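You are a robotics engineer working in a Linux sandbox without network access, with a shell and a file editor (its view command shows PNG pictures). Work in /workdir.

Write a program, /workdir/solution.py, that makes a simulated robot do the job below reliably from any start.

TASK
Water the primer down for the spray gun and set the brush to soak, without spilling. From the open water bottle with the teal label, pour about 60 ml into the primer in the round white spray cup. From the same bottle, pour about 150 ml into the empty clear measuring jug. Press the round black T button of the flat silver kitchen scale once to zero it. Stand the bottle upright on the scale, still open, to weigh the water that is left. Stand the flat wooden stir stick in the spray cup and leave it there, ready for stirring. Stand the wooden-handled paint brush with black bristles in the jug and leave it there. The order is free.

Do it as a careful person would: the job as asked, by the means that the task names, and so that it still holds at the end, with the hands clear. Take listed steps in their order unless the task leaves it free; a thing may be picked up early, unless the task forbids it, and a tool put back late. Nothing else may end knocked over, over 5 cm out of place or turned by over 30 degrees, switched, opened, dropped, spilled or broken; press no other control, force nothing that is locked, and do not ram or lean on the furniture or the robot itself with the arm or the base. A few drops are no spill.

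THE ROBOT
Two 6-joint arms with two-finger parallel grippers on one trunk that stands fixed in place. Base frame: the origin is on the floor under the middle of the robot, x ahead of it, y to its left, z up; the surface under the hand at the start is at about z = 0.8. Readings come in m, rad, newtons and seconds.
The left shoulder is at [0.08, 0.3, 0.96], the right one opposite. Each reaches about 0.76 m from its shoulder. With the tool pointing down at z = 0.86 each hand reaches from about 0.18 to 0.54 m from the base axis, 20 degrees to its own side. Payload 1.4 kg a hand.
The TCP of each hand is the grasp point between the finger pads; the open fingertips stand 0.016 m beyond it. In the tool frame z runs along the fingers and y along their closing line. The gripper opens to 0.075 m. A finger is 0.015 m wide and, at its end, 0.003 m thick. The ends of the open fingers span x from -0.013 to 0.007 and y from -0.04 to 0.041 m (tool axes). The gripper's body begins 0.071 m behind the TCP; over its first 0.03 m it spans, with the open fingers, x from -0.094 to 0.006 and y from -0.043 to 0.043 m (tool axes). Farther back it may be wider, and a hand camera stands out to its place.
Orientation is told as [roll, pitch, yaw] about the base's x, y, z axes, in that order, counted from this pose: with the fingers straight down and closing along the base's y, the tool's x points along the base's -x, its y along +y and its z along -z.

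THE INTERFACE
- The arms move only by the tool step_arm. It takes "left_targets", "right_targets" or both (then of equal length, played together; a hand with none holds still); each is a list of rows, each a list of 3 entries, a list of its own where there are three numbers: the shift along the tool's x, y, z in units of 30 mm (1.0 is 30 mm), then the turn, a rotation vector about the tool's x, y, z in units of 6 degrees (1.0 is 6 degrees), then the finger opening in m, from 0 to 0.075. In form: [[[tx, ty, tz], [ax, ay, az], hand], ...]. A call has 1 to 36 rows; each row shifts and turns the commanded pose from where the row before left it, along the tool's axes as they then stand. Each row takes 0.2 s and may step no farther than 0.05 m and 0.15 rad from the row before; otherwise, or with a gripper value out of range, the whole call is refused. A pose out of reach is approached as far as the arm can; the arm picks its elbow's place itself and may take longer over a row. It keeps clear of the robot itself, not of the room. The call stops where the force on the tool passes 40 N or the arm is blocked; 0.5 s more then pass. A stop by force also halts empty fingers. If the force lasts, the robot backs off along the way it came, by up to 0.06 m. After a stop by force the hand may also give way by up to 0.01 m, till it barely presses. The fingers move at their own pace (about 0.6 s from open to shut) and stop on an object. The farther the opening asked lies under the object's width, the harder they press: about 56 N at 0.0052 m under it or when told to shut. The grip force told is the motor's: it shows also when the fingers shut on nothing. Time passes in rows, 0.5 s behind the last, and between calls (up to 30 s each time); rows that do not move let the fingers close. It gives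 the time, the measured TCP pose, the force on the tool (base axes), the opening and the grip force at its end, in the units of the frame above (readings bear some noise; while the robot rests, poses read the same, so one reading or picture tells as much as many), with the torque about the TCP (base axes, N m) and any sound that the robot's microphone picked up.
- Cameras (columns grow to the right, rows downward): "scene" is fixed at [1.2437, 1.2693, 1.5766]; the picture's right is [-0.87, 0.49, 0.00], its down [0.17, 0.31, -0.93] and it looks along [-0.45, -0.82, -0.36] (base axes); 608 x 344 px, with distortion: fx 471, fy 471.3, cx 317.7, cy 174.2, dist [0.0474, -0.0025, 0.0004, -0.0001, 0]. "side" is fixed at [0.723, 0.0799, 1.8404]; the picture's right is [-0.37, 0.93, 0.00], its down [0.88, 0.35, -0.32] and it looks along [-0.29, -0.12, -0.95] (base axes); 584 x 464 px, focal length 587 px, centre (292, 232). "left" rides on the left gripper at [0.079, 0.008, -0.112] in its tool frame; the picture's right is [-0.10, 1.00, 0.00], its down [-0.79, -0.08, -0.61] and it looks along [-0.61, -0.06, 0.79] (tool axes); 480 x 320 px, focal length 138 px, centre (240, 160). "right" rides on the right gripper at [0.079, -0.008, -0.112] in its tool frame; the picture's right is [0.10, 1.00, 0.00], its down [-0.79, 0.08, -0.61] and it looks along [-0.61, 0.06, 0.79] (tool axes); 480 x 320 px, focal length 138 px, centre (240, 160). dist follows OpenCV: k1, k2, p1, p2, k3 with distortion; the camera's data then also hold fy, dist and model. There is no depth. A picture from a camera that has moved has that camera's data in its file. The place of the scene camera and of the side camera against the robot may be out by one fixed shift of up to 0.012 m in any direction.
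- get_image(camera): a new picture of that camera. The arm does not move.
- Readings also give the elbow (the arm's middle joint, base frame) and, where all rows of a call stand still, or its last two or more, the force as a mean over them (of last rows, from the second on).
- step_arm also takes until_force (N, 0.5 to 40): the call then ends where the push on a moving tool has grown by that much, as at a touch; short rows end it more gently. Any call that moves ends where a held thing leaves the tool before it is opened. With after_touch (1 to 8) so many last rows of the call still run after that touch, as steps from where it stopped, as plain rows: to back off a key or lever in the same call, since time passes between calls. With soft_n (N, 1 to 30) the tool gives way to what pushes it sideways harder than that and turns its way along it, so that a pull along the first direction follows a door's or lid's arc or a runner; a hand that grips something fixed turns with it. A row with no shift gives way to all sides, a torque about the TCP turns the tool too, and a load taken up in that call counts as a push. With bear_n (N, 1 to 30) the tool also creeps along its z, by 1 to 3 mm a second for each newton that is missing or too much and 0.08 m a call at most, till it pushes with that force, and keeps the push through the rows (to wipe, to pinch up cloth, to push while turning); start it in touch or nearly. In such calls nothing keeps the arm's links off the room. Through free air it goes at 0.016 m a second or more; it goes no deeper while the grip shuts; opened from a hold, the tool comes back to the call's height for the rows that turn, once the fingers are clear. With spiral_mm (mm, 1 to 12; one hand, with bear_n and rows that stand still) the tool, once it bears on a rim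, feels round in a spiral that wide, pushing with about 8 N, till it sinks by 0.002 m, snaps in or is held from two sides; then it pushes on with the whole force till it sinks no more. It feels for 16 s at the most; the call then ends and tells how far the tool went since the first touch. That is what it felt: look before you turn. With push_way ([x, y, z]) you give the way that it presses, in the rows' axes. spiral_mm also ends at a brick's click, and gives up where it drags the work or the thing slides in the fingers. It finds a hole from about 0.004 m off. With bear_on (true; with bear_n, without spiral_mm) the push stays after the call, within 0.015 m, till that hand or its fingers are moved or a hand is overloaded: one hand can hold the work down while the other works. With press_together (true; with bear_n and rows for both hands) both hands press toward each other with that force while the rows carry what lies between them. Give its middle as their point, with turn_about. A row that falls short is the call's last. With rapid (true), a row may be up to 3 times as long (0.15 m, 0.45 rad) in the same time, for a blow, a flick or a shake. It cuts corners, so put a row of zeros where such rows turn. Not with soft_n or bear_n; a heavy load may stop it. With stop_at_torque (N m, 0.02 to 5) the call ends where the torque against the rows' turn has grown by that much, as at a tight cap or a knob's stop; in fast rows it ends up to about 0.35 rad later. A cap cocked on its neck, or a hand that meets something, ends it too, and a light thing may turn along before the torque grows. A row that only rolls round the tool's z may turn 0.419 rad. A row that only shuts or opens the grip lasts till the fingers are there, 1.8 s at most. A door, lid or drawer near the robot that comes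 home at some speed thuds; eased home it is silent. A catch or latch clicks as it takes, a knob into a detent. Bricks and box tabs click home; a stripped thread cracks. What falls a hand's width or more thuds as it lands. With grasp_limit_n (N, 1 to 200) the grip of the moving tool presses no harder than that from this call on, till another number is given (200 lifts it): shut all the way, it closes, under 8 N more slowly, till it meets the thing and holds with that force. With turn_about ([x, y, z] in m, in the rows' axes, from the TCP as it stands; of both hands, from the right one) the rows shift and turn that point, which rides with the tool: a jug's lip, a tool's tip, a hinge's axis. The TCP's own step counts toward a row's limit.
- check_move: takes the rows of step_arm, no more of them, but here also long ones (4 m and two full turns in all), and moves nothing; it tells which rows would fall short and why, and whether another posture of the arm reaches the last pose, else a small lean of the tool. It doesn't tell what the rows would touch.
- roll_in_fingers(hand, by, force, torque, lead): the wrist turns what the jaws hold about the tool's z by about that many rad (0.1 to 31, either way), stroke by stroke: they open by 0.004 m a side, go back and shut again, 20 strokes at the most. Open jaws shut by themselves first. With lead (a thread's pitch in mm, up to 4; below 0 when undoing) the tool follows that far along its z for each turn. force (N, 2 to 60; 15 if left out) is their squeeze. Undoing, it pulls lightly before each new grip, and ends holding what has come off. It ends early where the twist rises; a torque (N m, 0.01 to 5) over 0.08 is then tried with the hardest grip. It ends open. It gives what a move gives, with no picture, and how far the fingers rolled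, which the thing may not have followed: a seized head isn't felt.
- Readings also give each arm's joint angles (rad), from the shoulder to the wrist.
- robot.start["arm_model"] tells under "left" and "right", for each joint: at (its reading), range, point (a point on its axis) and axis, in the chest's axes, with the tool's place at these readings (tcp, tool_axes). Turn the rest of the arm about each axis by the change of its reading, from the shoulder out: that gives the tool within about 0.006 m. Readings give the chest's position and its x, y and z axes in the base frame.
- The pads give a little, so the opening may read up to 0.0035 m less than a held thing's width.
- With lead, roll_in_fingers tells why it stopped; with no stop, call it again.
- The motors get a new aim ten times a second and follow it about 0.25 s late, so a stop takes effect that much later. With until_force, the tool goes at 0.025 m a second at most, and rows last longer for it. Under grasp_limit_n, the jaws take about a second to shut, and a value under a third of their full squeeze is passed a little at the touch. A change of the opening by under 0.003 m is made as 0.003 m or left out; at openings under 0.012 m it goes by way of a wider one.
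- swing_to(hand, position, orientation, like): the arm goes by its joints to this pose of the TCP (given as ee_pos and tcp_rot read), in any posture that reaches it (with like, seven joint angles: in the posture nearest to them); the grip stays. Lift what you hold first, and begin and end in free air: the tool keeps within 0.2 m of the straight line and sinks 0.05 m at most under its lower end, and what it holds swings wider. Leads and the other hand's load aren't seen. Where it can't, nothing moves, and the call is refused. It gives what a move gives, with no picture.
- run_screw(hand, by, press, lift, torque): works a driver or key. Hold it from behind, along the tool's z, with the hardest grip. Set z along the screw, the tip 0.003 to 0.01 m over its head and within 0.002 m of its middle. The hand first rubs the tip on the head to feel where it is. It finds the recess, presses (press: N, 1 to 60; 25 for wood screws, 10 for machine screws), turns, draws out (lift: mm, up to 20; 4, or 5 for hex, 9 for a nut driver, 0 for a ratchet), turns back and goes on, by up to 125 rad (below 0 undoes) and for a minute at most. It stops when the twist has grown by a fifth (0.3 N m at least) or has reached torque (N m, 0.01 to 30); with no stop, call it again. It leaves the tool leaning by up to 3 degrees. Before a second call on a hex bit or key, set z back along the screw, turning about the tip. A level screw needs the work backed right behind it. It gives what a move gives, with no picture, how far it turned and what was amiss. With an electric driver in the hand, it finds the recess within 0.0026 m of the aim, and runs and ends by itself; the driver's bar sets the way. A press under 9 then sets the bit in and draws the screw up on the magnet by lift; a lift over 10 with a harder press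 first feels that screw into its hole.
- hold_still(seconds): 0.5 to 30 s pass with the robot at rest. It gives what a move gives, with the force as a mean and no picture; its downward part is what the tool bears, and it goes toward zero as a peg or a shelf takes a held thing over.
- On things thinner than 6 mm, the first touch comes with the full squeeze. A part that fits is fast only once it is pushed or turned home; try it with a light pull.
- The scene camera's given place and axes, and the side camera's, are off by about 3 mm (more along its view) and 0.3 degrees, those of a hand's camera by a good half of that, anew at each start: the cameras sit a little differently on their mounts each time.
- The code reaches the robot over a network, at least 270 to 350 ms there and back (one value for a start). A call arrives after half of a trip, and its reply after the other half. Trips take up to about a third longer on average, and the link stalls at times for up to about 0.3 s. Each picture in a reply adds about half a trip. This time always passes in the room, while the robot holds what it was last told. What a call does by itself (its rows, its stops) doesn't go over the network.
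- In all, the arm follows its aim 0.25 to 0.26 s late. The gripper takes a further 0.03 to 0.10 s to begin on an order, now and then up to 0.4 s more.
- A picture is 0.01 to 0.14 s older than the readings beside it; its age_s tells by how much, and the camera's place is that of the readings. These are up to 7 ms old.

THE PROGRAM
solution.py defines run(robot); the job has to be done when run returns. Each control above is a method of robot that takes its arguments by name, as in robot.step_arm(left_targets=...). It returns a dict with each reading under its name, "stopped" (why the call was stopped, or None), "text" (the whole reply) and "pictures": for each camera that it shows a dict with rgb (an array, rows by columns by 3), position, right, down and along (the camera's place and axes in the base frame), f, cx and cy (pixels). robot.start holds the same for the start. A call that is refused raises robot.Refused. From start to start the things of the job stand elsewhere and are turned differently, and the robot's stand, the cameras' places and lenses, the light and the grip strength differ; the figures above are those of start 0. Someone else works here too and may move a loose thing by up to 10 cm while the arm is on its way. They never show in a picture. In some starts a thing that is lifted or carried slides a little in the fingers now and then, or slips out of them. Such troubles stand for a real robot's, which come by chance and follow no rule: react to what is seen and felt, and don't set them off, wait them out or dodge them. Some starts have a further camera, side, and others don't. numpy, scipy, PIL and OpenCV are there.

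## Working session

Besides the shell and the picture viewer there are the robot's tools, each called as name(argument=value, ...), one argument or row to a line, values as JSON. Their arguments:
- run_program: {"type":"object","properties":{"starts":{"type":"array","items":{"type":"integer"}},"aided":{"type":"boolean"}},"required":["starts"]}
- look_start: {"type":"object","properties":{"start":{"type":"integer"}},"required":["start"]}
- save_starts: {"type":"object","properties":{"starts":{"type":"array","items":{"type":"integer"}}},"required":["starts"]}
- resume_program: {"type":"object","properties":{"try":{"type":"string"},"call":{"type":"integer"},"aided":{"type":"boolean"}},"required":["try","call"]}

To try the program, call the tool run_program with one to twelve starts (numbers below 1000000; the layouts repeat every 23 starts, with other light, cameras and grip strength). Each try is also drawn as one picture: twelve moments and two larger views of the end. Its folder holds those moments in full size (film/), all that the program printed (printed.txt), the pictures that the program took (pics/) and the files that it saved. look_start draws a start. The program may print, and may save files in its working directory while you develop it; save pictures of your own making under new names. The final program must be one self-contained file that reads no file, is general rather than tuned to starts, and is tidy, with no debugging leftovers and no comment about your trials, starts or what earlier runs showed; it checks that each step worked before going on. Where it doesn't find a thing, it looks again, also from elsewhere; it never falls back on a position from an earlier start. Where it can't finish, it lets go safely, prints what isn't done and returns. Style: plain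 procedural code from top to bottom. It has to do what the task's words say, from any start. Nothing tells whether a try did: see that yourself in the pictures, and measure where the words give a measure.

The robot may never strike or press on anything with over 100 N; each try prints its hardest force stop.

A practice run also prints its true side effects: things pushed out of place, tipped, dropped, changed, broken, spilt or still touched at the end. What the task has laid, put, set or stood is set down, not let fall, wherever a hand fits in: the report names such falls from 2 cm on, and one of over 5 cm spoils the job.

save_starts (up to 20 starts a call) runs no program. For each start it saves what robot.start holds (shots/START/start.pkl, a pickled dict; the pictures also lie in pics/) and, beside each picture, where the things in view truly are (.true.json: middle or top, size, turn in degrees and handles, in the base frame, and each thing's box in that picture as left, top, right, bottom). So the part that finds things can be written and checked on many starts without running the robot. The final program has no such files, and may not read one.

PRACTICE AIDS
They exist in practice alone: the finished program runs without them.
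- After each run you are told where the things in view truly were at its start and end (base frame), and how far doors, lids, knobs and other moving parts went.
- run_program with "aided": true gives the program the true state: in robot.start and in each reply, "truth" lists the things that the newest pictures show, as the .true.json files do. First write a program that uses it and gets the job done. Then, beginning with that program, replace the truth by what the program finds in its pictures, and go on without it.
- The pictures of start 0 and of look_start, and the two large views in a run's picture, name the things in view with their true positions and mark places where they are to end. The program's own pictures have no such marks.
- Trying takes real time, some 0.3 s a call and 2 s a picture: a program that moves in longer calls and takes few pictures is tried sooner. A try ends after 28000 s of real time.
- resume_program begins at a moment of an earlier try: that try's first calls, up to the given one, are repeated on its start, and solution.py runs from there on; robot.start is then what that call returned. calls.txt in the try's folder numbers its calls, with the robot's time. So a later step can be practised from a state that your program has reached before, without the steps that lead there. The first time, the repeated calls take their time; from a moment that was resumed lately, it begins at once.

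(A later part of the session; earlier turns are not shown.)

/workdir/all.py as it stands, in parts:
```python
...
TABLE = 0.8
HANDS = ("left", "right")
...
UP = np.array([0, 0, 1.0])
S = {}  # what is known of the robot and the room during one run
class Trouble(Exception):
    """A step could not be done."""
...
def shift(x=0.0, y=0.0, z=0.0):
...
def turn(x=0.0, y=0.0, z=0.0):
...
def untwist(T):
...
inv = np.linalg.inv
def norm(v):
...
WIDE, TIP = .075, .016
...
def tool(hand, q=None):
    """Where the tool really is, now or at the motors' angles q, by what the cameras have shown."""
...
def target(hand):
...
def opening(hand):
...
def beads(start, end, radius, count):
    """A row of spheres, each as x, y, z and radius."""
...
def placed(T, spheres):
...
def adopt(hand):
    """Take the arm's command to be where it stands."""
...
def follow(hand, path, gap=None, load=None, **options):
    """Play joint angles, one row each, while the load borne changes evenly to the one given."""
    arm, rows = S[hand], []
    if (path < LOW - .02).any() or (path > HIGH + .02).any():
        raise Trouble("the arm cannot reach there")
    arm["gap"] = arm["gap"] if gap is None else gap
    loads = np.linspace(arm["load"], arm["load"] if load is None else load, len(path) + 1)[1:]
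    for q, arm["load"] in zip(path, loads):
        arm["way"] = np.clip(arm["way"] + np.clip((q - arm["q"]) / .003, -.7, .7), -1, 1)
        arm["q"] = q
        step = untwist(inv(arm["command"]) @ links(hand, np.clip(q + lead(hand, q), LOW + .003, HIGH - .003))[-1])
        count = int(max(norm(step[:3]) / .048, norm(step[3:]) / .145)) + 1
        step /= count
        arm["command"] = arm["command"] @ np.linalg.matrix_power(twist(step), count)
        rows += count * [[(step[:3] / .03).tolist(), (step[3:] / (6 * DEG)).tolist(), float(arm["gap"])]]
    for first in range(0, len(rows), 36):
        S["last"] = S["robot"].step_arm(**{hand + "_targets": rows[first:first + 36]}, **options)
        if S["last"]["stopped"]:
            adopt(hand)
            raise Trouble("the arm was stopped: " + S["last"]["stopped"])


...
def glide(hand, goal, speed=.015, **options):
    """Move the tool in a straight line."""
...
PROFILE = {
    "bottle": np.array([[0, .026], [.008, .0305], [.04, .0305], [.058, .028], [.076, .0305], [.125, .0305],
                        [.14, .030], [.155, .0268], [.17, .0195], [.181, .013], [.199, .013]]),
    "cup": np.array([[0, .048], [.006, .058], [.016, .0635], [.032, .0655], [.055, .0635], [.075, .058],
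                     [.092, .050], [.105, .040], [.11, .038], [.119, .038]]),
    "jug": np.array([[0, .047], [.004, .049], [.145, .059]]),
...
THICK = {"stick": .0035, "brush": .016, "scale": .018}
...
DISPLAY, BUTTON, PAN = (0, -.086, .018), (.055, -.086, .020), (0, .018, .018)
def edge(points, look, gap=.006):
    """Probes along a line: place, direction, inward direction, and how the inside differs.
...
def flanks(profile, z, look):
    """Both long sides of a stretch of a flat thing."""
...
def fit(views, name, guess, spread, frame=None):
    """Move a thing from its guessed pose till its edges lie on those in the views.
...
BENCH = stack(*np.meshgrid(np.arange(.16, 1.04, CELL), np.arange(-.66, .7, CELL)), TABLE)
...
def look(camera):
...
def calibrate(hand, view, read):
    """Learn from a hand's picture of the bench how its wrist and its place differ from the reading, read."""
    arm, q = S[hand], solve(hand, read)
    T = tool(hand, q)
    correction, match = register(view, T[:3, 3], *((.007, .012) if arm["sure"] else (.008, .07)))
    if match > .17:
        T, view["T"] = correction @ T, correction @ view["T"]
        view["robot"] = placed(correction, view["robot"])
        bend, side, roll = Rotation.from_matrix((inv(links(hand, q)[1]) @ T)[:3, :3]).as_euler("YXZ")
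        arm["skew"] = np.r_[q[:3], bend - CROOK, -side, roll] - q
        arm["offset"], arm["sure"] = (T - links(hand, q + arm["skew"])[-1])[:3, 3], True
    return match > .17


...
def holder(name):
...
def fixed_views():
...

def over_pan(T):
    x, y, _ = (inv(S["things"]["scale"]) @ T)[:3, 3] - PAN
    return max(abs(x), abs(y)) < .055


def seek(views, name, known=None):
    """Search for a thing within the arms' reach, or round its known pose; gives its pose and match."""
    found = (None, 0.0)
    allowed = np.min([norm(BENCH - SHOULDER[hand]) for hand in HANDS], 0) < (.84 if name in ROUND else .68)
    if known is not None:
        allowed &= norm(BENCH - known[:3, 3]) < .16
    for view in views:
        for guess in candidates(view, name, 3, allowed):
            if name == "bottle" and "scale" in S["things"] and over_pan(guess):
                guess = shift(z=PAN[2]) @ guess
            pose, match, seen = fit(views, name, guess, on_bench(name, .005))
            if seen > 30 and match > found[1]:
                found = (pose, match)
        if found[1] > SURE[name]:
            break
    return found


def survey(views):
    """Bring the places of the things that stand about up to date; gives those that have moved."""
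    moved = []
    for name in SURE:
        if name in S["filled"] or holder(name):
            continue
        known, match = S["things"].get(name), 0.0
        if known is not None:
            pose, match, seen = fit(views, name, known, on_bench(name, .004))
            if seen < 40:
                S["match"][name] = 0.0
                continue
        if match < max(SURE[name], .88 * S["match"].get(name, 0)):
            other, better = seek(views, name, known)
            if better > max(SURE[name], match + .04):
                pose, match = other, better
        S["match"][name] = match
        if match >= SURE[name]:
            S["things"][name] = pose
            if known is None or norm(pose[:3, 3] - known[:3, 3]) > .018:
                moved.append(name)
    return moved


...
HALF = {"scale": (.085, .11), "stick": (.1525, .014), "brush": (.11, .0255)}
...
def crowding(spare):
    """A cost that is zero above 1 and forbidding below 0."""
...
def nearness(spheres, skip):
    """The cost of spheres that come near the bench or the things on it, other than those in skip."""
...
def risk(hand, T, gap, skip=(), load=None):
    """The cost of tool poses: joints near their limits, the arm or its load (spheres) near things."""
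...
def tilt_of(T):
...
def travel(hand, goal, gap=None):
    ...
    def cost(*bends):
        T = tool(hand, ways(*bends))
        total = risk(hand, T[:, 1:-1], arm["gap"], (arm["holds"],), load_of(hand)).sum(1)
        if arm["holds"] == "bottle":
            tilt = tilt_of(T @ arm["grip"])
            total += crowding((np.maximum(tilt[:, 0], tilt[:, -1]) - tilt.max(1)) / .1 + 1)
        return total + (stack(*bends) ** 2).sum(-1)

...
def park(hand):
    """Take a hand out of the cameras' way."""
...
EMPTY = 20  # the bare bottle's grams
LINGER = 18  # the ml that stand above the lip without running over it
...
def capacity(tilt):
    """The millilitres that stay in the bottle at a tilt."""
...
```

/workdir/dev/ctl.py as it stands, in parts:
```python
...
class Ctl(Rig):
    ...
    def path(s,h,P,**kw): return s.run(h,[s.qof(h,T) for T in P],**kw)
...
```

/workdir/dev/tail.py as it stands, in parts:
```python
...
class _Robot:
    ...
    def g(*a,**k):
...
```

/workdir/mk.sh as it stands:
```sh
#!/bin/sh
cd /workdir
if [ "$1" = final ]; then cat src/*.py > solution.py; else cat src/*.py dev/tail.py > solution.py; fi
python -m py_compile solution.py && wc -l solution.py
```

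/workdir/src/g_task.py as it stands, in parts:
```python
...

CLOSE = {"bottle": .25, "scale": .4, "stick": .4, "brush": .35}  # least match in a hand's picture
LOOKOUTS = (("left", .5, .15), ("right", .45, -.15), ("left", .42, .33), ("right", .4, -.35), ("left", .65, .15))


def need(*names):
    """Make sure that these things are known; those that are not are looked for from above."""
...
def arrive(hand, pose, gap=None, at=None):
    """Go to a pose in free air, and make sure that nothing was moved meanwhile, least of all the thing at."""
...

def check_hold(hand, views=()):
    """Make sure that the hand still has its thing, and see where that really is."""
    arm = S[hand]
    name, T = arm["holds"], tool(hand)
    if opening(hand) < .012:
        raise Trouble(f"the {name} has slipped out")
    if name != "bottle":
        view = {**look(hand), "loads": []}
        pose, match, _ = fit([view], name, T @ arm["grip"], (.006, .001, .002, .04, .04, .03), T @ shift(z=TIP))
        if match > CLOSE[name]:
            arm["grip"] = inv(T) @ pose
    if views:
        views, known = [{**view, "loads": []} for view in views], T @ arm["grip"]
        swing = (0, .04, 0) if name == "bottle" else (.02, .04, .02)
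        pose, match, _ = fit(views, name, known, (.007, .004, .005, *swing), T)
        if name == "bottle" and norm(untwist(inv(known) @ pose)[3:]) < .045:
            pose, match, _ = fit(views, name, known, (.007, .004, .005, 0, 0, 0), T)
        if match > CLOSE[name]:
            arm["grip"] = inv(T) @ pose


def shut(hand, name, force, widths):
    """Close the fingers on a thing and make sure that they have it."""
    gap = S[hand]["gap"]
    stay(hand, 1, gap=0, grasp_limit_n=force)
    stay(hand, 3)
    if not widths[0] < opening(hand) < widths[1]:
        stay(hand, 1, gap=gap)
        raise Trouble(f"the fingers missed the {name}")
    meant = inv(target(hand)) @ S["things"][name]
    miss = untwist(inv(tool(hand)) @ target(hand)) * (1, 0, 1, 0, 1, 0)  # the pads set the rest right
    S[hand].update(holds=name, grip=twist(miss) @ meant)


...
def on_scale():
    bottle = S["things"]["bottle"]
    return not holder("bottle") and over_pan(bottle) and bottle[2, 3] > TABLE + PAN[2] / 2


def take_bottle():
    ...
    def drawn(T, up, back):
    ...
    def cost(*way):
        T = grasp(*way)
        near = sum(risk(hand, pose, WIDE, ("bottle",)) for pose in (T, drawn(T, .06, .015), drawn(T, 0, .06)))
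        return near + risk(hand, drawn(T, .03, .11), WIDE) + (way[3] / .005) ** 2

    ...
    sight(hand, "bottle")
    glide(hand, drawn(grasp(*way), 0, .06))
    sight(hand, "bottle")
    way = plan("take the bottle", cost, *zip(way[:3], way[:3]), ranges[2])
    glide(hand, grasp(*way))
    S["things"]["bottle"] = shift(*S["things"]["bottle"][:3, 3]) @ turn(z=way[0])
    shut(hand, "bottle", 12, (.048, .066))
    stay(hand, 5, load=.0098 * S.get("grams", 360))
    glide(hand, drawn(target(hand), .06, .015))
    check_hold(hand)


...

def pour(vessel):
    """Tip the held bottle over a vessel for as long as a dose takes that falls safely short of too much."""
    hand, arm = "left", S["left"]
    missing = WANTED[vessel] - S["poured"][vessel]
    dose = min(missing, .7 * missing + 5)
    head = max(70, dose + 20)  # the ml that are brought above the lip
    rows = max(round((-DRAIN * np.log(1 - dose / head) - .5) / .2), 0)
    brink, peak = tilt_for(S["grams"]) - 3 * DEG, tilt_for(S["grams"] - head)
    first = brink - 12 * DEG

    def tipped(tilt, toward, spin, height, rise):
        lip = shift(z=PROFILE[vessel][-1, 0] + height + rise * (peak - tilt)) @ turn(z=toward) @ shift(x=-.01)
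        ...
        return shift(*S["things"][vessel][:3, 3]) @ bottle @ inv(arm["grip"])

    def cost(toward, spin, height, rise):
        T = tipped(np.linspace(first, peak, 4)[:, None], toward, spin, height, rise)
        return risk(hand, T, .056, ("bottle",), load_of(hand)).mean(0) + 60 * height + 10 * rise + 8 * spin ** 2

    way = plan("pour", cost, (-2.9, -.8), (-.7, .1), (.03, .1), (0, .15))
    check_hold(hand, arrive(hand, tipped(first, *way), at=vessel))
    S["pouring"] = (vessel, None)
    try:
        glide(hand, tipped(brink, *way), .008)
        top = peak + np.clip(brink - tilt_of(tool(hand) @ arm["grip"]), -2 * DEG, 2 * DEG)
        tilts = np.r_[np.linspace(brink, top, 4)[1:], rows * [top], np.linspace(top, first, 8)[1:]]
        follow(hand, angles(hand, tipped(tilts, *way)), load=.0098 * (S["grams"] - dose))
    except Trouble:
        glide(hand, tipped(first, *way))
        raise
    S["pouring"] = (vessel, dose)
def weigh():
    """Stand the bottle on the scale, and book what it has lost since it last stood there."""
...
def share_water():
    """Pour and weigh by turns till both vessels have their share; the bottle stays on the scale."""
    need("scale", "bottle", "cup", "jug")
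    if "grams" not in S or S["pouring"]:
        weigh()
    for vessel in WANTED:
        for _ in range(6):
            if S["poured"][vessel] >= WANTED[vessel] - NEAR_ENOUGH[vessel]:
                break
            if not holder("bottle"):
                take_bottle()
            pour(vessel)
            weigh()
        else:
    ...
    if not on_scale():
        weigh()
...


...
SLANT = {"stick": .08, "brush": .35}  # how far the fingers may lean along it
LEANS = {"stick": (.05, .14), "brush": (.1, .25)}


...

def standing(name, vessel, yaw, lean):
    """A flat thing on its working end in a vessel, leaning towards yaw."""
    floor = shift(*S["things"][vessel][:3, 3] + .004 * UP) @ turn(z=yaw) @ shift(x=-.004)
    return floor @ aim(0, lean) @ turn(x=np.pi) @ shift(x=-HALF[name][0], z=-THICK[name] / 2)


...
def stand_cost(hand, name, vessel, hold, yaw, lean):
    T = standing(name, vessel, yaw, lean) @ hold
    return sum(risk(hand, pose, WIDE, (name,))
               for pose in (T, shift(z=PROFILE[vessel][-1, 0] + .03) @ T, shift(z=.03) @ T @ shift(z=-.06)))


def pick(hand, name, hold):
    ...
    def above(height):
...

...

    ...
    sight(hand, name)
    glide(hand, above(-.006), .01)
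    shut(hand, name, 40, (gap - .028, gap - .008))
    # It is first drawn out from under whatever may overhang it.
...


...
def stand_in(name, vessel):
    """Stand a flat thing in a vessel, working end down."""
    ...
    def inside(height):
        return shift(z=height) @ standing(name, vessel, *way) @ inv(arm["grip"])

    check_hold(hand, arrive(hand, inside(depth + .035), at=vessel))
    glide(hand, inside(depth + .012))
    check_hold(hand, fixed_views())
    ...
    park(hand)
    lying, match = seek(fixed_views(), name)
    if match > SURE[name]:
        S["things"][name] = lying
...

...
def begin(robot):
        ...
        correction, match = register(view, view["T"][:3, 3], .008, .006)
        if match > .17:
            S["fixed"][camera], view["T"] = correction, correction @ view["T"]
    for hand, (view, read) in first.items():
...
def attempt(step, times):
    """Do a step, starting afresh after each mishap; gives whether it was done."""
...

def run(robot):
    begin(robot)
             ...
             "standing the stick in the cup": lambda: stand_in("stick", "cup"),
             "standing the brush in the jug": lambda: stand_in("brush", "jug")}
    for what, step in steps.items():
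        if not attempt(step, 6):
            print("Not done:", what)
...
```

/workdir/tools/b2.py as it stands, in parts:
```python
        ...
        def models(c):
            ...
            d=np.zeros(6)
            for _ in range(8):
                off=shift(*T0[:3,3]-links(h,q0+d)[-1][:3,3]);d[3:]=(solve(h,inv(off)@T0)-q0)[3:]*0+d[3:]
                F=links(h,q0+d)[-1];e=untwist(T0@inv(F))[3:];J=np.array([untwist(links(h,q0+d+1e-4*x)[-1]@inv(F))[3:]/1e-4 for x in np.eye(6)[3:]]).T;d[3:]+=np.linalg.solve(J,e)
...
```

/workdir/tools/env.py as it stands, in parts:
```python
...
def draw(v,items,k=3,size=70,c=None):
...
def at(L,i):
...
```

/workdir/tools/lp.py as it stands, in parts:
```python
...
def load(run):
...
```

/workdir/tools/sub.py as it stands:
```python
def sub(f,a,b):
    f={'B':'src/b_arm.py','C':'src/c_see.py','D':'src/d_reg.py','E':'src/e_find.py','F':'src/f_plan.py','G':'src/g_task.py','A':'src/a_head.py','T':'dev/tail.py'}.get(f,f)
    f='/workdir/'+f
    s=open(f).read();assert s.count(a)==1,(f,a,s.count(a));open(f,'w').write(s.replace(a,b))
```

```bash
cd /workdir && cat > tools/c3.py <<'E'
from env import *
ims=[]
for run,i in (('017_start14',170),('017_start20',199),('017_start6',224),('017_start22',200)):
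    L=load(run);h=next(h for h in HANDS if L[i]['S'][h]['holds'])
    col=[]
    for j in (i,i-2,i-1):
        v=at(L,j);v['loads']=[];it=[('stick',tool(h)@S[h]['grip'])]
        if j==i: col.append(draw(v,it,k=1,size=None)[:,60:420])
        else: col.append(draw(v,it,k=2,size=90)[40:320])
    ims.append(np.vstack(col))
cv2.imwrite('/workdir/v/c3.png',np.hstack(ims))
E
cd tools && python c3.py
```

```text
(no output)
```

View /workdir/v/c3.png

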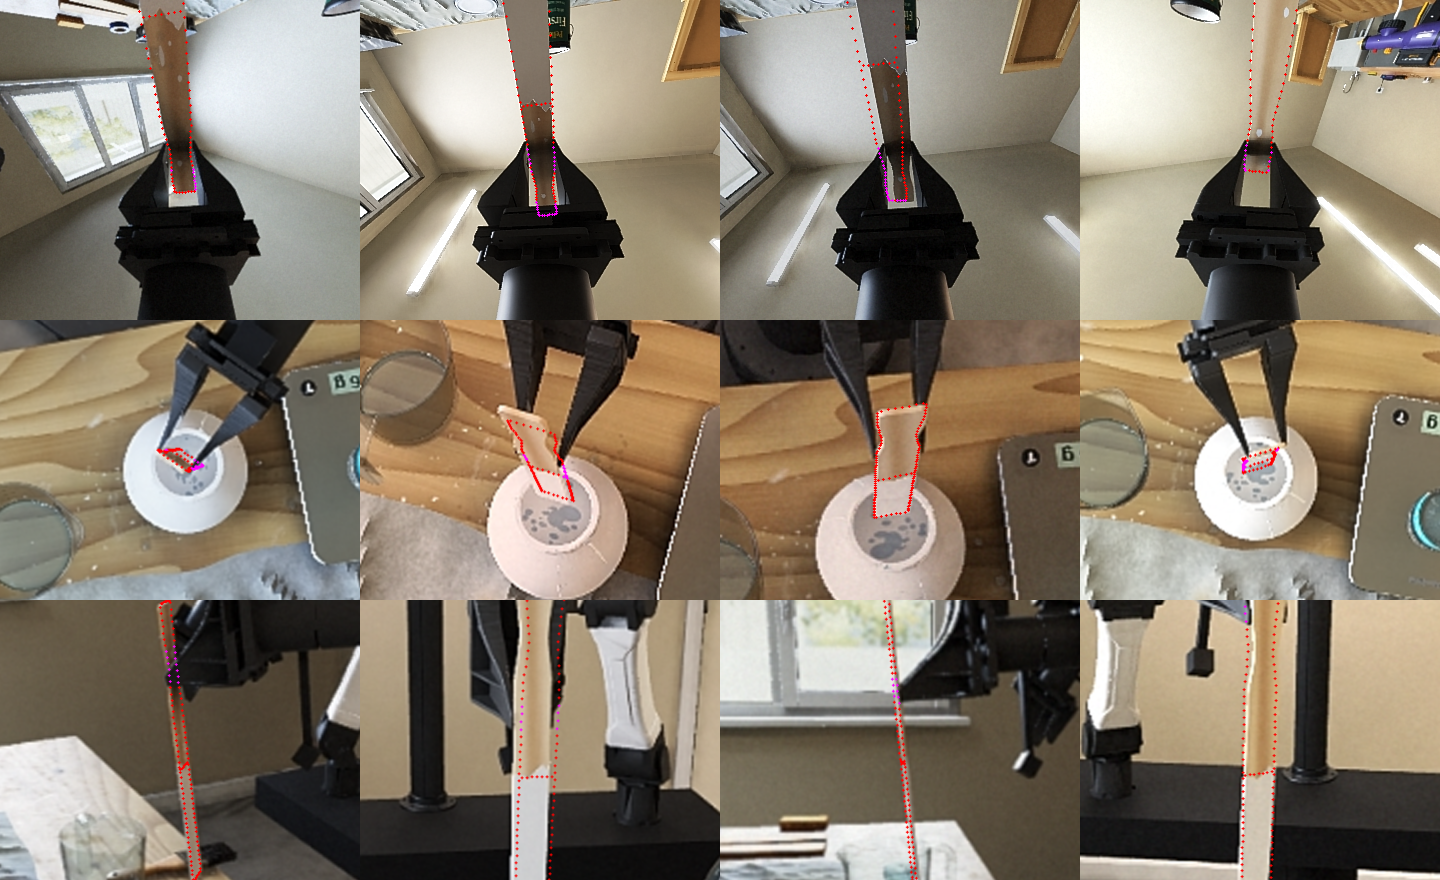

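```bash
cd /workdir && python - <<'E'
import sys;sys.path.insert(0,'tools')
from sub import sub
sub('C','''        z, white = THICK[name], (.7, -.3, 0, 0)
        parts = [flanks(profile[:5], z, (.4, 0, 0, .6)), flanks(profile[4:], z, white),
                 edge([(.1525, -.014, z), (.1525, .014, z)], (1.4, -.6, 0, 0), gap=.004),
                 edge([(.017, .014, z), (.017, -.014, z)], (0, -1.5, 0, 0), gap=.004),
                 edge([(-.1525, .014, z), (-.1525, -.014, z)], (.8, 0, 0, 1.2), gap=.004)]''','''        z, bare, white = THICK[name], np.array([.4, 0, 0, .6]), np.array([.7, -.3, 0, 0])
        if holder(name):  # in the air, it may be darker than what is behind it
            bare = white = np.array([0, 0, 0, 1])
        parts = [flanks(profile[:5], z, bare), flanks(profile[4:], z, white),
                 edge([(.1525, -.014, z), (.1525, .014, z)], 2 * white, gap=.004),
                 edge([(.017, .014, z), (.017, -.014, z)], (0, -1.5, 0, 0), gap=.004),
                 edge([(-.1525, .014, z), (-.1525, -.014, z)], 2 * bare, gap=.004)]''')
E
cd tools; R="016_start0 017_start14 017_start20 017_start21 017_start22 017_start6"; (python c5.py stick hand 3 $R > /tmp/a.txt) & (cd /workdir/tools; python c5.py stick fixed 2 $R > /tmp/b.txt); wait; cut -c1-130 /tmp/a.txt; echo; cut -c1-130 /tmp/b.txt
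```

```text
_start0 165 nominal 0.98/ 51 rival 0.98/ 53    0   1  0.7 | [ 15  -5] 0.99>0.99   -0  -1 -1.8 | [ 25   9] 0.42>0.98    0   1  0.7 
_start0 184 nominal 0.99/ 57 rival 1.00/ 57    0   0  0.9 | [ 24 -14] 0.89>0.99    4   1  1.0 | [ 36   1] 0.91>0.99    0   1  1.1 
_start0 189 nominal 0.67/ 59 rival 0.70/ 58   -0   0 -0.1 | [-22  -6] 0.62>0.68  -38  -3 -1.0 | [ 26 -10] 0.58>0.68    0  -2 -1.5 
start14 165 nominal 0.90/ 71 rival 0.91/ 70    0   0  0.0 | [ 17   7] 0.90>0.91    0   0 -0.1 | [-20  -0] 0.87>0.91    0   0 -0.0 
start14 174 nominal 0.97/ 71 rival 1.00/ 73   -1   1 -0.2 | [ 44   6] 0.55>0.99   -1   1 -0.5 | [ 29  -6] 0.93>0.99   -3   2  0.2 
start14 170 nominal 0.95/ 71 rival 0.97/ 69    0   0 -0.7 | [-16   0] 0.98>0.98   -7   3  2.1 | [ 14   4] 0.95>0.98   -7   4  1.9 
start20 203 nominal 1.02/ 61 rival 1.05/ 61    0   0  0.5 | [-42   1] 0.87>1.04    0   1  0.5 | [-26 -13] 0.79>1.06   -0   2  1.0 
start20 174 nominal 1.08/ 57 rival 1.10/ 54   -2   2  2.7 | [ 32   3] 0.85>1.08    0  -0 -0.2 | [ 19  10] 1.06>1.10   -0   0  0.5 
start20 199 nominal 1.07/ 61 rival 1.07/ 61    0   0  0.8 | [ 28   7] 0.82>1.08   -0   1  1.1 | [ 15   9] 1.00>1.08    1   1  1.2 
start21 163 nominal 1.00/ 59 rival 1.00/ 61   -6   1  1.7 | [ 17  -9] 0.90>0.99    0  -1  0.4 | [ 13  10] 0.83>1.00   -6   1  2.3 
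start21 145 nominal 0.87/ 52 rival 0.88/ 51   -0   0  0.3 | [ 40  -1] 0.48>0.89   -1   1  0.3 | [ 20 -14] 0.58>0.88   -0   0  0.5 
start21 168 nominal 1.00/ 60 rival 1.00/ 60    0  -0 -0.2 | [-33  10] 0.84>1.00    0  -1 -0.1 | [ 20  -8] 0.86>1.03   -7   2  1.4 
start22 204 nominal 0.42/ 48 rival 0.57/ 43   21  -0  7.4 | [ 44 -10] 0.58>0.59   19   2  8.8 | [-27  -2] 0.27>0.56   23  -2  5.4 
start22 200 nominal 0.34/ 48 rival 0.50/ 46   22  -6 12.6 | [ 31 -14] 0.46>0.54   21  10-28.2 | [-34   9] 0.24>0.51   18  -2 16.2 
start22 195 nominal 1.06/ 48 rival 1.13/ 45   -2   2  1.2 | [ 41   5] 0.30>1.08   -1   2  0.7 | [ 19  -8] 1.04>1.13   -2   2  0.8 
_start6 220 nominal 0.96/ 65 rival 1.01/ 69   -0   2  0.8 | [ 12   9] 0.84>1.02   -0   2  0.8 | [-16  -5] 0.92>1.01   -0   2  1.1 
_start6 224 nominal 0.28/ 60 rival 0.82/ 63  -59   3  3.2 | [-34  -9] 0.54>0.95   -7  -0  0.6 | [ 24  -7] 0.22>0.97   -0  -2  0.4 
_start6 215 nominal 1.00/ 63 rival 1.03/ 64   -0   2  0.5 | [-25 -11] 0.87>1.04    0   2  1.6 | [ 32   6] 0.69>1.02   -0   3  1.9 

_start0 187 nominal 0.67/103 rival 0.68/103    1  -0 -0.1 | [ 43 -10] 0.45>0.68    2  -0 -0.1 | [-43  -2] 0.51>0.68    1  -0 -0.1 
_start0 191 nominal 0.70/ 99 rival 0.70/ 97   -2   2  0.8 | [-39  -3] 0.58>0.70    0  -0  0.0 | [-29   7] 0.50>0.70   -0   2  0.8 
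start14 172 nominal 0.61/ 89 rival 0.62/ 89    1   0 -0.1 | [ 29   8] 0.52>0.62    1   0 -0.1 | [-21  -1] 0.60>0.62    0   0 -0.2 
start14 168 nominal 0.64/ 90 rival 0.67/ 91    5   1 -0.7 | [-15  -8] 0.56>0.68    5   1 -0.8 | [-19   7] 0.57>0.68    5   1 -0.7 
start20 197 nominal 0.80/163 rival 0.80/163   -0  -0  0.0 | [-27  14] 0.77>0.80   -0  -0  0.0 | [-44   1] 0.49>0.80    0  -0  0.0 
start20 201 nominal 0.76/154 rival 0.76/154   -0   0 -0.0 | [ 20 -10] 0.76>0.76    0   0 -0.0 | [-44 -11] 0.49>0.76    0   0 -0.0 
start21 166 nominal 0.90/147 rival 0.90/147    0  -0 -0.0 | [-32   3] 0.72>0.90    0  -0 -0.1 | [ 42 -13] 0.54>0.90    0  -0 -0.1 
start21 170 nominal 0.83/142 rival 0.83/142   -0   0  0.1 | [ 29 -13] 0.62>0.83   -0   0 -0.0 | [-32  10] 0.58>0.83   -0  -0 -0.1 
start22 202 nominal 0.67/125 rival 0.67/125   -0   0  0.0 | [ 19  10] 0.59>0.66    0  -0  0.0 | [ 28   7] 0.55>0.67    0  -0 -0.0 
start22 198 nominal 0.53/125 rival 0.55/126    2  -1  1.2 | [ 15   9] 0.56>0.56    0  -3 -0.8 | [ 34  -9] 0.35>0.60   -0   0 -0.1 
_start6 222 nominal 0.61/125 rival 0.61/124   -0   0  0.1 | [-38 -12] 0.44>0.61    1  -0 -0.0 | [-40  10] 0.47>0.61    1  -0  0.0 
_start6 218 nominal 0.62/123 rival 0.67/125   -9   3  0.2 | [-41  -6] 0.43>0.66  -10   3  0.2 | [-10   4] 0.66>0.66  -10   3  0.3 
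```

```bash
cd /workdir && python - <<'E'
import sys;sys.path.insert(0,'tools')
from sub import sub
s=open('src/g_task.py').read()
a=s.index('def check_hold(');b=s.index('def shut(')
s=s[:a]+'''def check_hold(hand, views=None):
    """Make sure that the hand still has its thing, and see how it may have slid or swung in the fingers.

    The fixed cameras' views show where the thing is in the room; without them the hand's camera is used.
    """
    arm = S[hand]
    name, T = arm["holds"], tool(hand)
    if opening(hand) < .012:
        raise Trouble(f"the {name} has slipped out")
    spread, least = np.array([.007, .004, .005, .02, .04, .02]), HELD[name]
    if views is None:
        views, spread, least = [look(hand)], np.array([.006, .001, .002, .04, .04, .03]), 1.4 * least
    if name == "bottle":
        spread[[3, 5]] = 0
    views, known = [{**view, "loads": []} for view in views], T @ arm["grip"]
    x, _, z = arm["grip"][:3, 2 if name == "bottle" else 0]
    pivot = T @ shift(z=TIP / 2) @ turn(y=-np.arctan(z / x))  # its x runs along the thing
    pose, match, _ = fit(views, name, known, spread, pivot)
    if name == "bottle" and norm(untwist(inv(known) @ pose)[3:]) < .045:
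        pose, match, _ = fit(views, name, known, spread * (1, 1, 1, 0, 0, 0), pivot)
    for slide in (-.012, .012, -.036, .036):
        slid = pivot @ shift(x=slide) @ inv(pivot) @ known
        rough = fit(views, name, slid, (.012, *spread[1:3], 0, .12, 0), pivot)[0]
        other, better, _ = fit(views, name, rough, spread, pivot)
        if better > match + .06:
            pose, match = other, better
    if match > least:
        arm["grip"] = inv(T) @ pose


'''+s[b:]
open('src/g_task.py','w').write(s)
sub('G','''# least match in a hand's picture
''','''# least match in a hand's picture
HELD = {"bottle": .3, "stick": .5, "brush": .4}  # and of a held thing in the fixed cameras' pictures
''')
sub('G','''    glide(hand, drawn(target(hand), .06, .015))
    check_hold(hand)
''','''    glide(hand, drawn(target(hand), .06, .015))
    check_hold(hand, fixed_views())
''')
sub('G','''        return near + risk(hand, drawn(T, .03, .11), WIDE) + (way[3] / .005) ** 2''','''        return near + risk(hand, drawn(T, .03, .11), WIDE) + ((way[2] - .085) / .03) ** 2 + (way[3] / .005) ** 2''')
sub('G','''def pour(vessel):
    """Tip the held bottle over a vessel for as long as a dose takes that falls safely short of too much."""
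    hand, arm = "left", S["left"]
''','''def held_too_high():
    return inv(S["left"]["grip"])[2, 3] > .11


def pour(vessel):
    """Tip the held bottle over a vessel for as long as a dose takes that falls safely short of too much.

    Nothing is poured from a bottle that has slid far in the fingers.
    """
    hand, arm = "left", S["left"]
    if held_too_high():
        return
''')
sub('G','''    S["pouring"] = (vessel, None)
    try:''','''    if held_too_high():
        return
    S["pouring"] = (vessel, None)
    try:''')
sub('G','''        for _ in range(6):
            if S["poured"]''','''        for _ in range(8):
            if S["poured"]''')
sub('G','''    glide(hand, above(-.006), .01)
    shut(''','''    for depth in (.007, .012, .017):  # till the bench bears the fingertips
        glide(hand, above(-depth), .01)
        if (tool(hand) - target(hand))[2, 3] > .004:
            S[hand]["offset"][2] -= (tool(hand) - above(.001))[2, 3]
            break
    shut(''')
sub('G','''LEANS = {"stick": (.05, .14), "brush": (.1, .25)}
''','''LEANS = {"stick": (.07, .14), "brush": (.17, .28)}
LEDGE = {"stick": .023, "brush": .042}  # how far from its vessel's axis each all but rests on the rim
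''')
sub('G','''def standing(name, vessel, yaw, lean):
    """A flat thing on its working end in a vessel, leaning towards yaw."""
    floor = shift(*S["things"][vessel][:3, 3] + .004 * UP) @ turn(z=yaw) @ shift(x=-.004)
''','''def standing(name, vessel, yaw, lean, height=0.0):
    """A flat thing that leans towards yaw in a vessel, or is that height above it on its way in.

    Its working end goes through the middle of the mouth, and in the end it leans by the rim.
    """
    depth = PROFILE[vessel][-1, 0]
    forward = np.clip(1 - height / (depth - .025), 0, 1) * (LEDGE[name] - depth * np.tan(lean))
    floor = shift(*S["things"][vessel][:3, 3] + (height + .004) * UP) @ turn(z=yaw) @ shift(x=forward)
''')
sub('G','''    T = standing(name, vessel, yaw, lean) @ hold
    return sum(risk(hand, pose, WIDE, (name,))
               for pose in (T, shift(z=PROFILE[vessel][-1, 0] + .03) @ T, shift(z=.03) @ T @ shift(z=-.06)))''','''    T, over = (standing(name, vessel, yaw, lean, height) @ hold for height in (0, PROFILE[vessel][-1, 0] + .03))
    return sum(risk(hand, pose, WIDE, (name,)) for pose in (T, over, shift(z=.03) @ T @ shift(z=-.06)))''')
sub('G','''        return shift(z=height) @ standing(name, vessel, *way) @ inv(arm["grip"])

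    check_hold(hand, arrive(hand, inside(depth + .035), at=vessel))
''','''        return standing(name, vessel, *way, height) @ inv(arm["grip"])

    views = arrive(hand, inside(depth + .035), at=vessel)
    check_hold(hand)
    check_hold(hand, views)
''')
sub('G','''    lying, match = seek(fixed_views(), name)
''','''    lying, match = seek(fixed_views(), name, S["things"][vessel], .22)
''')
sub('E','''def seek(views, name, known=None):
    """Search for a thing within the arms' reach, or round its known pose; gives its pose and match."""''','''def seek(views, name, near, radius):
    """Search for a thing within the arms' reach, if possible round a pose; gives its pose and match."""''')
sub('E','''    if known is not None:
        allowed &= norm(BENCH - known[:3, 3]) < .16''','''    if near is not None:
        allowed &= norm(BENCH - near[:3, 3]) < radius''')
sub('E','seek(views, name, known)','seek(views, name, known, .16)')
sub('E','''def over_pan(T):
    x, y, _ = (inv(S["things"]["scale"]) @ T)[:3, 3] - PAN
    return max(abs(x), abs(y)) < .055
''','''def over_scale(T, middle, half):
    """Whether a pose lies over a rectangle of the scale."""
    return "scale" in S["things"] and (abs((inv(S["things"]["scale"]) @ T)[:2, 3] - middle) < half).all()
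''')
sub('E','''"scale" in S["things"] and over_pan(guess):''','''over_scale(guess, 0, HALF["scale"]):''')
sub('G','''not holder("bottle") and over_pan(bottle) and bottle[2, 3] > TABLE + PAN[2] / 2''','''not holder("bottle") and over_scale(bottle, PAN[:2], .04) and bottle[2, 3] > TABLE + PAN[2] / 2''')
sub('B','''        if S["last"]["stopped"]:
            adopt(hand)''','''        if S["last"]["stopped"]:
            if "left the tool" in S["last"]["stopped"]:
                arm.update(holds=None, load=0.0)
            adopt(hand)''')
sub('D','''    if match > .17:
        T, view["T"]''','''    if match > (.3 if arm["sure"] else .17):
        T, view["T"]''')
sub('D','''[-1])[:3, 3], True
    return match > .17''','''[-1])[:3, 3], True''')
sub('G','''def run(robot):''','''def look_over():
    """See that the bottle is still on the scale, and stand it there again if it is not."""
    survey(fixed_views())
    need("scale", "bottle")
    if not on_scale():
        weigh()
        park("left")


def run(robot):''')
sub('G','''lambda: stand_in("brush", "jug")}''','''lambda: stand_in("brush", "jug"),
             "leaving the bottle on the scale": look_over}''')
sub('G','attempt(step, 6)','attempt(step, 8)')
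sub('F','''            total += crowding(''','''            total += nearness(placed(T[:, 1:-1] @ arm["grip"], beads((0, 0, 0), (0, 0, 0), .026, 1)), ("bottle",)).sum(1)
            total += crowding(''')
E
grep -n "calibrate(" src/*.py; cat tools/dry.py
```

```text
src/d_reg.py:85:def calibrate(hand, view, read):
src/g_task.py:18:            calibrate(hand, view, reading(hand))
src/g_task.py:45:        calibrate(hand, view, reading(hand))
src/g_task.py:507:        calibrate(hand, view, read)
# kinematic dry run of the whole job on true layouts
from env import *
import traceback
log=[];cur=['']
def fake_follow(hand,path,gap=None,load=None,**o):
    if (path<LOW-.02).any() or (path>HIGH+.02).any(): raise Trouble('reach '+str(path.min(0).round(2))+str(path.max(0).round(2)))
    a=S[hand];a['q']=path[-1];a['gap']=a['gap'] if gap is None else gap
    Q=np.stack([path,solve(hand,shift(*-S['origin'])@tool(hand,path))]).reshape(-1,6);M.append(np.minimum(Q-LOW,HIGH-Q).min(0))
    T=links(hand,path[-1])[-1];a['command']=T
    S['last']={**S['last'],hand+'_ee_pos':T[:3,3],hand+'_tcp_rot':Rotation.from_matrix((T@DOWN)[:3,:3]).as_euler('xyz'),'text':'click',hand+'_opening':a['gap'] or W[0]}
    if hand=='left' and a['holds']=='bottle': g[0]=min(g[0],capacity(max(tilt_of(tool(hand)@a['grip']),.3))+EMPTY+LINGER)
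W=[.055];g=[0];M=[]
class R:
    Refused=KeyError
    def swing_to(s,**k): return S['last']
    def hold_still(s,**k): return S['last']
_ch=cheapest
def ch(cost,*r,**k):
    v,c=_ch(cost,*r,**k);log.append((sys._getframe(1).f_code.co_name if sys._getframe(1).f_code.co_name!='plan' else sys._getframe(2).f_code.co_name,v,c));return v,c
_shut=shut
def sh(hand,name,force,widths): W[0]=np.mean(widths);_shut(hand,name,force,widths)
G.update(follow=fake_follow,cheapest=ch,shut=sh,look=lambda c:{},fixed_views=lambda:[],survey=lambda v:[],sight=lambda *a:None,check_hold=lambda *a:None,seek=lambda *a:(None,0),
  fit=lambda *a:(None,),read_display=lambda *a:round(g[0]))
verbose='-v' in sys.argv
for s in [int(x) for x in sys.argv[1:] if x[0]!='-']:
    _,things=ready(s);S.update(things=things,robot=R(),clicked=False,poured=dict.fromkeys(WANTED,0),pouring=None,way={},match=dict.fromkeys(NAME,1));g[0]=346;log.clear();M.clear();t0=time.time();o=''
    if '-f' in sys.argv: things['bottle']=things['scale']@shift(*PAN)
    for h in HANDS: G['glide'](h,shift(z=.1)@target(h),.03);G['park'](h)
    for f in (G['zero_scale'],G['share_water'],lambda:G['stand_in']('stick','cup'),lambda:G['stand_in']('brush','jug'))[2*('-f' in sys.argv):]:
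        try: f()
        except Trouble as e: o+=f' TROUBLE {e} in {[x.name for x in traceback.extract_tb(sys.exc_info()[2])][-4:-1]}';[S[h].update(holds=None) for h in HANDS];[G['adopt'](h) for h in HANDS]
    if verbose:
        for n,v,c in log: print('  ',n,v.round(3) if len(v)<9 else '',round(c,2))
    K={};k=0
    while k<len(log):
        n=log[k][0];m={'best_hold':2,'best_move':4}.get(n,1);j=min(range(k,k+m),key=lambda j:log[j][2]);K.setdefault(n,[]).append(log[j][2])
        if n=='best_move': o+=f' mv{j-k}{log[j][1].round(2)}'
        if n=='take_bottle' and len(K[n])==1 and log[j][2]>.5: o+=f' bot{log[j][1].round(3)}'
        k+=m
    print(s,s%23,' '.join(f'{n[:9]}:{max(c):.1f}' if n[:4]!='best' else f'{n[5:]}:{np.round(c,1)}' for n,c in K.items() if n not in('read_scale',)),'min',np.min(M,0)[2:].round(2),o,f'{time.time()-t0:.0f}s',flush=True)
```

```bash
cd /workdir && python - <<'E'
import sys;sys.path.insert(0,'tools')
from sub import sub
sub('F','''            total += nearness(placed(T[:, 1:-1] @ arm["grip"], beads((0, 0, 0), (0, 0, 0), .026, 1)), ("bottle",)).sum(1)
''','''            below = placed(T[:, 1:-1] @ arm["grip"], np.array([[0, 0, 0, .026]]))  # room for it to slide
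            total += np.minimum(nearness(below, ("bottle",)), 4).sum(1)
''')
s=open('tools/dry.py').read()
s=s.replace("""    if hand=='left' and a['holds']=='bottle': g[0]=min(g[0],capacity(max(tilt_of(tool(hand)@a['grip']),.3))+EMPTY+LINGER)\n""","")
s=s.replace("verbose=","_pour=pour\ndef po(v):\n    _pour(v)\n    if S['pouring']: g[0]-=round(S['pouring'][1])\nG['pour']=po\nverbose=").replace("way={},","bias=0.,")
open('tools/dry.py','w').write(s)
E
./mk.sh; cd tools; (python dry.py 0 1 2 3 4 5 6 7 8 9 10 11 > /tmp/a.txt 2>&1 & python dry.py 12 13 14 15 16 17 18 19 20 21 22 > /tmp/b.txt 2>&1; wait) ; cat /tmp/a.txt /tmp/b.txt | sed 's/  */ /g' | cut -c1-260
```

```text
1522 solution.py
0 0 travel:1.4 zero_scal:0.3 take_bott:0.4 stand_bot:0.0 pour:4.9 hold:[ 9.2 0.1 16.9 0.6] move:[5.3 1.3] pick:1.4 stand_in:3.8 min [0.51 0.04 0.21 0.34] mv1[-0.08 -0.08 0.05 0.31 0. -0.08] mv2[ 0.03 0.02 0.21 -1.07 0. 0.05] 25s
1 1 travel:1.9 zero_scal:0.0 take_bott:0.4 stand_bot:0.2 pour:4.9 hold:[ 0. 989.1 0.6] pick:0.2 stand_in:3.9 move:[1.] min [0.51 0.1 0.17 0.32] mv2[ 0.03 -0.22 0.21 -0.91 0. 0.02] 22s
2 2 travel:2.4 zero_scal:0.0 take_bott:0.5 stand_bot:0.2 pour:4.9 hold:[ 0. 1219.7 0.3] pick:0.4 stand_in:3.1 move:[0.4] min [0.5 0.05 0.18 0.2 ] mv2[ 0.03 -0.07 0.21 -0.61 0. 0.01] 20s
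3 3 travel:1.7 zero_scal:0.3 take_bott:0.5 stand_bot:0.1 pour:4.9 hold:[ 0. 33.8 0.7] pick:1.2 stand_in:3.4 move:[0.8] min [0.54 0.07 0.16 0.26] mv2[ 0.03 -0.13 0.21 -0.82 0. 0.03] 21s
4 4 travel:2.0 zero_scal:0.0 take_bott:0.5 stand_bot:0.3 pour:4.9 hold:[ 3.5 44.4 2.3] pick:0.5 stand_in:5.0 move:[0.5] min [0.54 0.1 0.14 0.21] mv2[ 0.03 -0.03 0.21 -0.64 0. 0.03] 21s
5 5 travel:1.6 zero_scal:0.0 take_bott:1.4 stand_bot:0.1 pour:4.9 hold:[ 0. 988.9 1.3] pick:0.2 stand_in:4.8 move:[1.2] min [0.5 0.07 0.19 0.32] bot[-0.194 0.237 0.114 0.001] mv2[ 0.03 -0.2 0.21 -0.97 0. 0.04] 21s
6 6 travel:6.3 zero_scal:0.3 take_bott:15.3 stand_bot:0.2 pour:4.9 hold:[ 2.6 30.2 7.3] pick:1.3 stand_in:324.6 move:[1.7] min [0.28 0.1 0.18 0.17] TROUBLE no room to stand the brush in ['<module>', '<lambda>', 'stand_in'] bot[-0.85 0.168 0.122 0.012] mv2[ 0.0
7 7 travel:1.9 zero_scal:0.0 take_bott:0.3 stand_bot:0.1 pour:4.9 hold:[0. 7.4 2.1] pick:0.2 stand_in:7.8 move:[0.1] min [0.52 0.09 0.18 0.23] mv2[ 0.03 -0.04 0.21 -0.11 0. -0. ] 20s
8 8 travel:2.4 zero_scal:0.0 take_bott:0.0 stand_bot:0.0 pour:4.9 hold:[0. 8.5 3.4] pick:0.1 stand_in:10.4 move:[0.2] min [0.72 0.11 0.22 0.43] mv2[ 0.03 0.08 0.21 -0.21 0. 0.01] 19s
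9 9 travel:1.0 zero_scal:0.3 take_bott:0.5 stand_bot:0.2 pour:4.9 hold:[ 2.7 974.1 0.6] pick:1.9 stand_in:3.0 move:[0.5] min [0.54 0.1 0.17 0.15] mv2[ 0.03 -0.2 0.21 -0.62 0. 0.01] 20s
10 10 travel:2.5 zero_scal:0.0 take_bott:0.4 stand_bot:0.2 pour:4.9 hold:[ 0. 972.1 0.3] pick:0.3 stand_in:2.8 move:[0.8] min [0.57 0.1 0.16 0.2 ] mv2[ 0.03 -0.11 0.21 -0.39 0.02 -0.02] 20s
11 11 travel:1.3 zero_scal:0.0 take_bott:0.4 stand_bot:0.2 pour:4.9 hold:[ 1.1 1071.7 0.9] pick:0.2 stand_in:4.2 move:[0.9] min [0.5 0.07 0.19 0.27] mv2[ 0.03 -0.16 0.21 -0.91 0. 0.02] 20s
12 12 travel:1.2 zero_scal:0.3 take_bott:1.0 stand_bot:0.2 pour:4.9 hold:[ 2.8 19.2 0.8] pick:1.8 stand_in:4.8 move:[0.4] min [0.42 0.05 0.19 0.15] bot[-0.197 0.215 0.107 0.001] mv2[ 0.03 -0.01 0.21 -0.61 0. 0.01] 23s
13 13 travel:1.7 zero_scal:0.0 take_bott:23.8 stand_bot:0.1 pour:4.9 hold:[ 0.2 15.4 1.8] pick:0.0 stand_in:7.1 move:[1.1] min [0.28 0.06 0.18 0.33] bot[-0.143 0.011 0.125 0.019] mv2[ 0.03 0.03 0.21 -0.95 0. 0.04] 22s
14 14 travel:0.9 zero_scal:0.3 take_bott:0.5 stand_bot:0.3 pour:4.9 hold:[ 7. 989.1 0.5] move:[35.9 1.2] pick:3.3 stand_in:3.6 min [0.49 0.04 0.15 0.06] mv3[ 0.12 0.07 0.08 0.13 0. -0.11] mv2[ 0.03 -0.24 0.21 -1. 0. 0.03] 22s
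15 15 travel:1.0 zero_scal:0.3 take_bott:0.5 stand_bot:0.2 pour:4.9 hold:[ 2.7 15.6 1.6] pick:1.9 stand_in:7.4 move:[0.4] min [0.49 0.02 0.18 0.14] mv2[ 0.03 -0. 0.21 -0.61 0. 0.02] 21s
16 16 travel:1.2 zero_scal:0.3 take_bott:0.5 stand_bot:0.2 pour:4.9 hold:[ 2.7 1285.1 0.3] pick:1.9 stand_in:2.9 move:[0.6] min [0.55 0.06 0.18 0.13] bot[-0.133 0.257 0.101 0.001] mv2[ 0.03 -0.14 0.21 -0.68 0. -0.03] 22s
17 17 travel:2.1 zero_scal:0.3 take_bott:0.2 stand_bot:0.0 pour:4.9 hold:[ 0. 17.9 1.8] pick:1.2 stand_in:6.0 move:[0.1] min [0.65 0.08 0.18 0.37] mv2[ 0.03 0.01 0.21 -0.16 0. -0.01] 21s
18 18 travel:1.7 zero_scal:0.0 take_bott:0.7 stand_bot:0.4 pour:4.9 hold:[ 1.2 19.7 6.8] pick:0.2 stand_in:446.5 move:[0.9] min [0.61 0.08 0.19 0.24] TROUBLE no room to stand the brush in ['<module>', '<lambda>', 'stand_in'] bot[-0.046 0.338 0.103 0.001] mv2[ 
19 19 travel:1.8 zero_scal:0.0 take_bott:4.2 stand_bot:0.1 pour:4.9 hold:[ 0. 990.2 3.4] pick:0.3 stand_in:6.9 move:[1.3] min [0.48 0.09 0.19 0.42] bot[-0.723 0.11 0.124 0.002] mv2[ 0.03 -0.2 0.23 -0.99 0. 0.04] 20s
20 20 travel:1.6 zero_scal:0.0 take_bott:4.7 stand_bot:0.1 pour:4.9 hold:[ 0. 41.4 0.3] pick:1.2 stand_in:3.0 move:[6.7] min [0.6 0.09 0.19 0.34] bot[-0.519 0.34 0.125 0.002] mv2[ 0.03 -0.35 0.22 -1.12 0. -0.03] 20s
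21 21 travel:1.1 zero_scal:0.0 take_bott:0.4 stand_bot:0.4 pour:4.9 hold:[673.1 0.1 987.4 0.4] move:[0.5 0.7] pick:1.4 stand_in:3.4 min [0.54 0.09 0.17 0.19] mv1[-0.03 -0.08 0.08 -0.58 0. -0.03] mv2[ 0.03 -0.23 0.21 -0.76 0. 0.01] 23s
22 22 travel:1.3 zero_scal:0.0 take_bott:2.5 stand_bot:0.0 pour:5.4 hold:[ 2.3 36.4 4. ] pick:0.7 stand_in:8.8 move:[2.] min [0.41 0.02 0.22 0.17] bot[-0.329 0.16 0.123 0.002] mv2[ 0.03 -0.22 0.24 -1.35 0. 0.04] 20s
```

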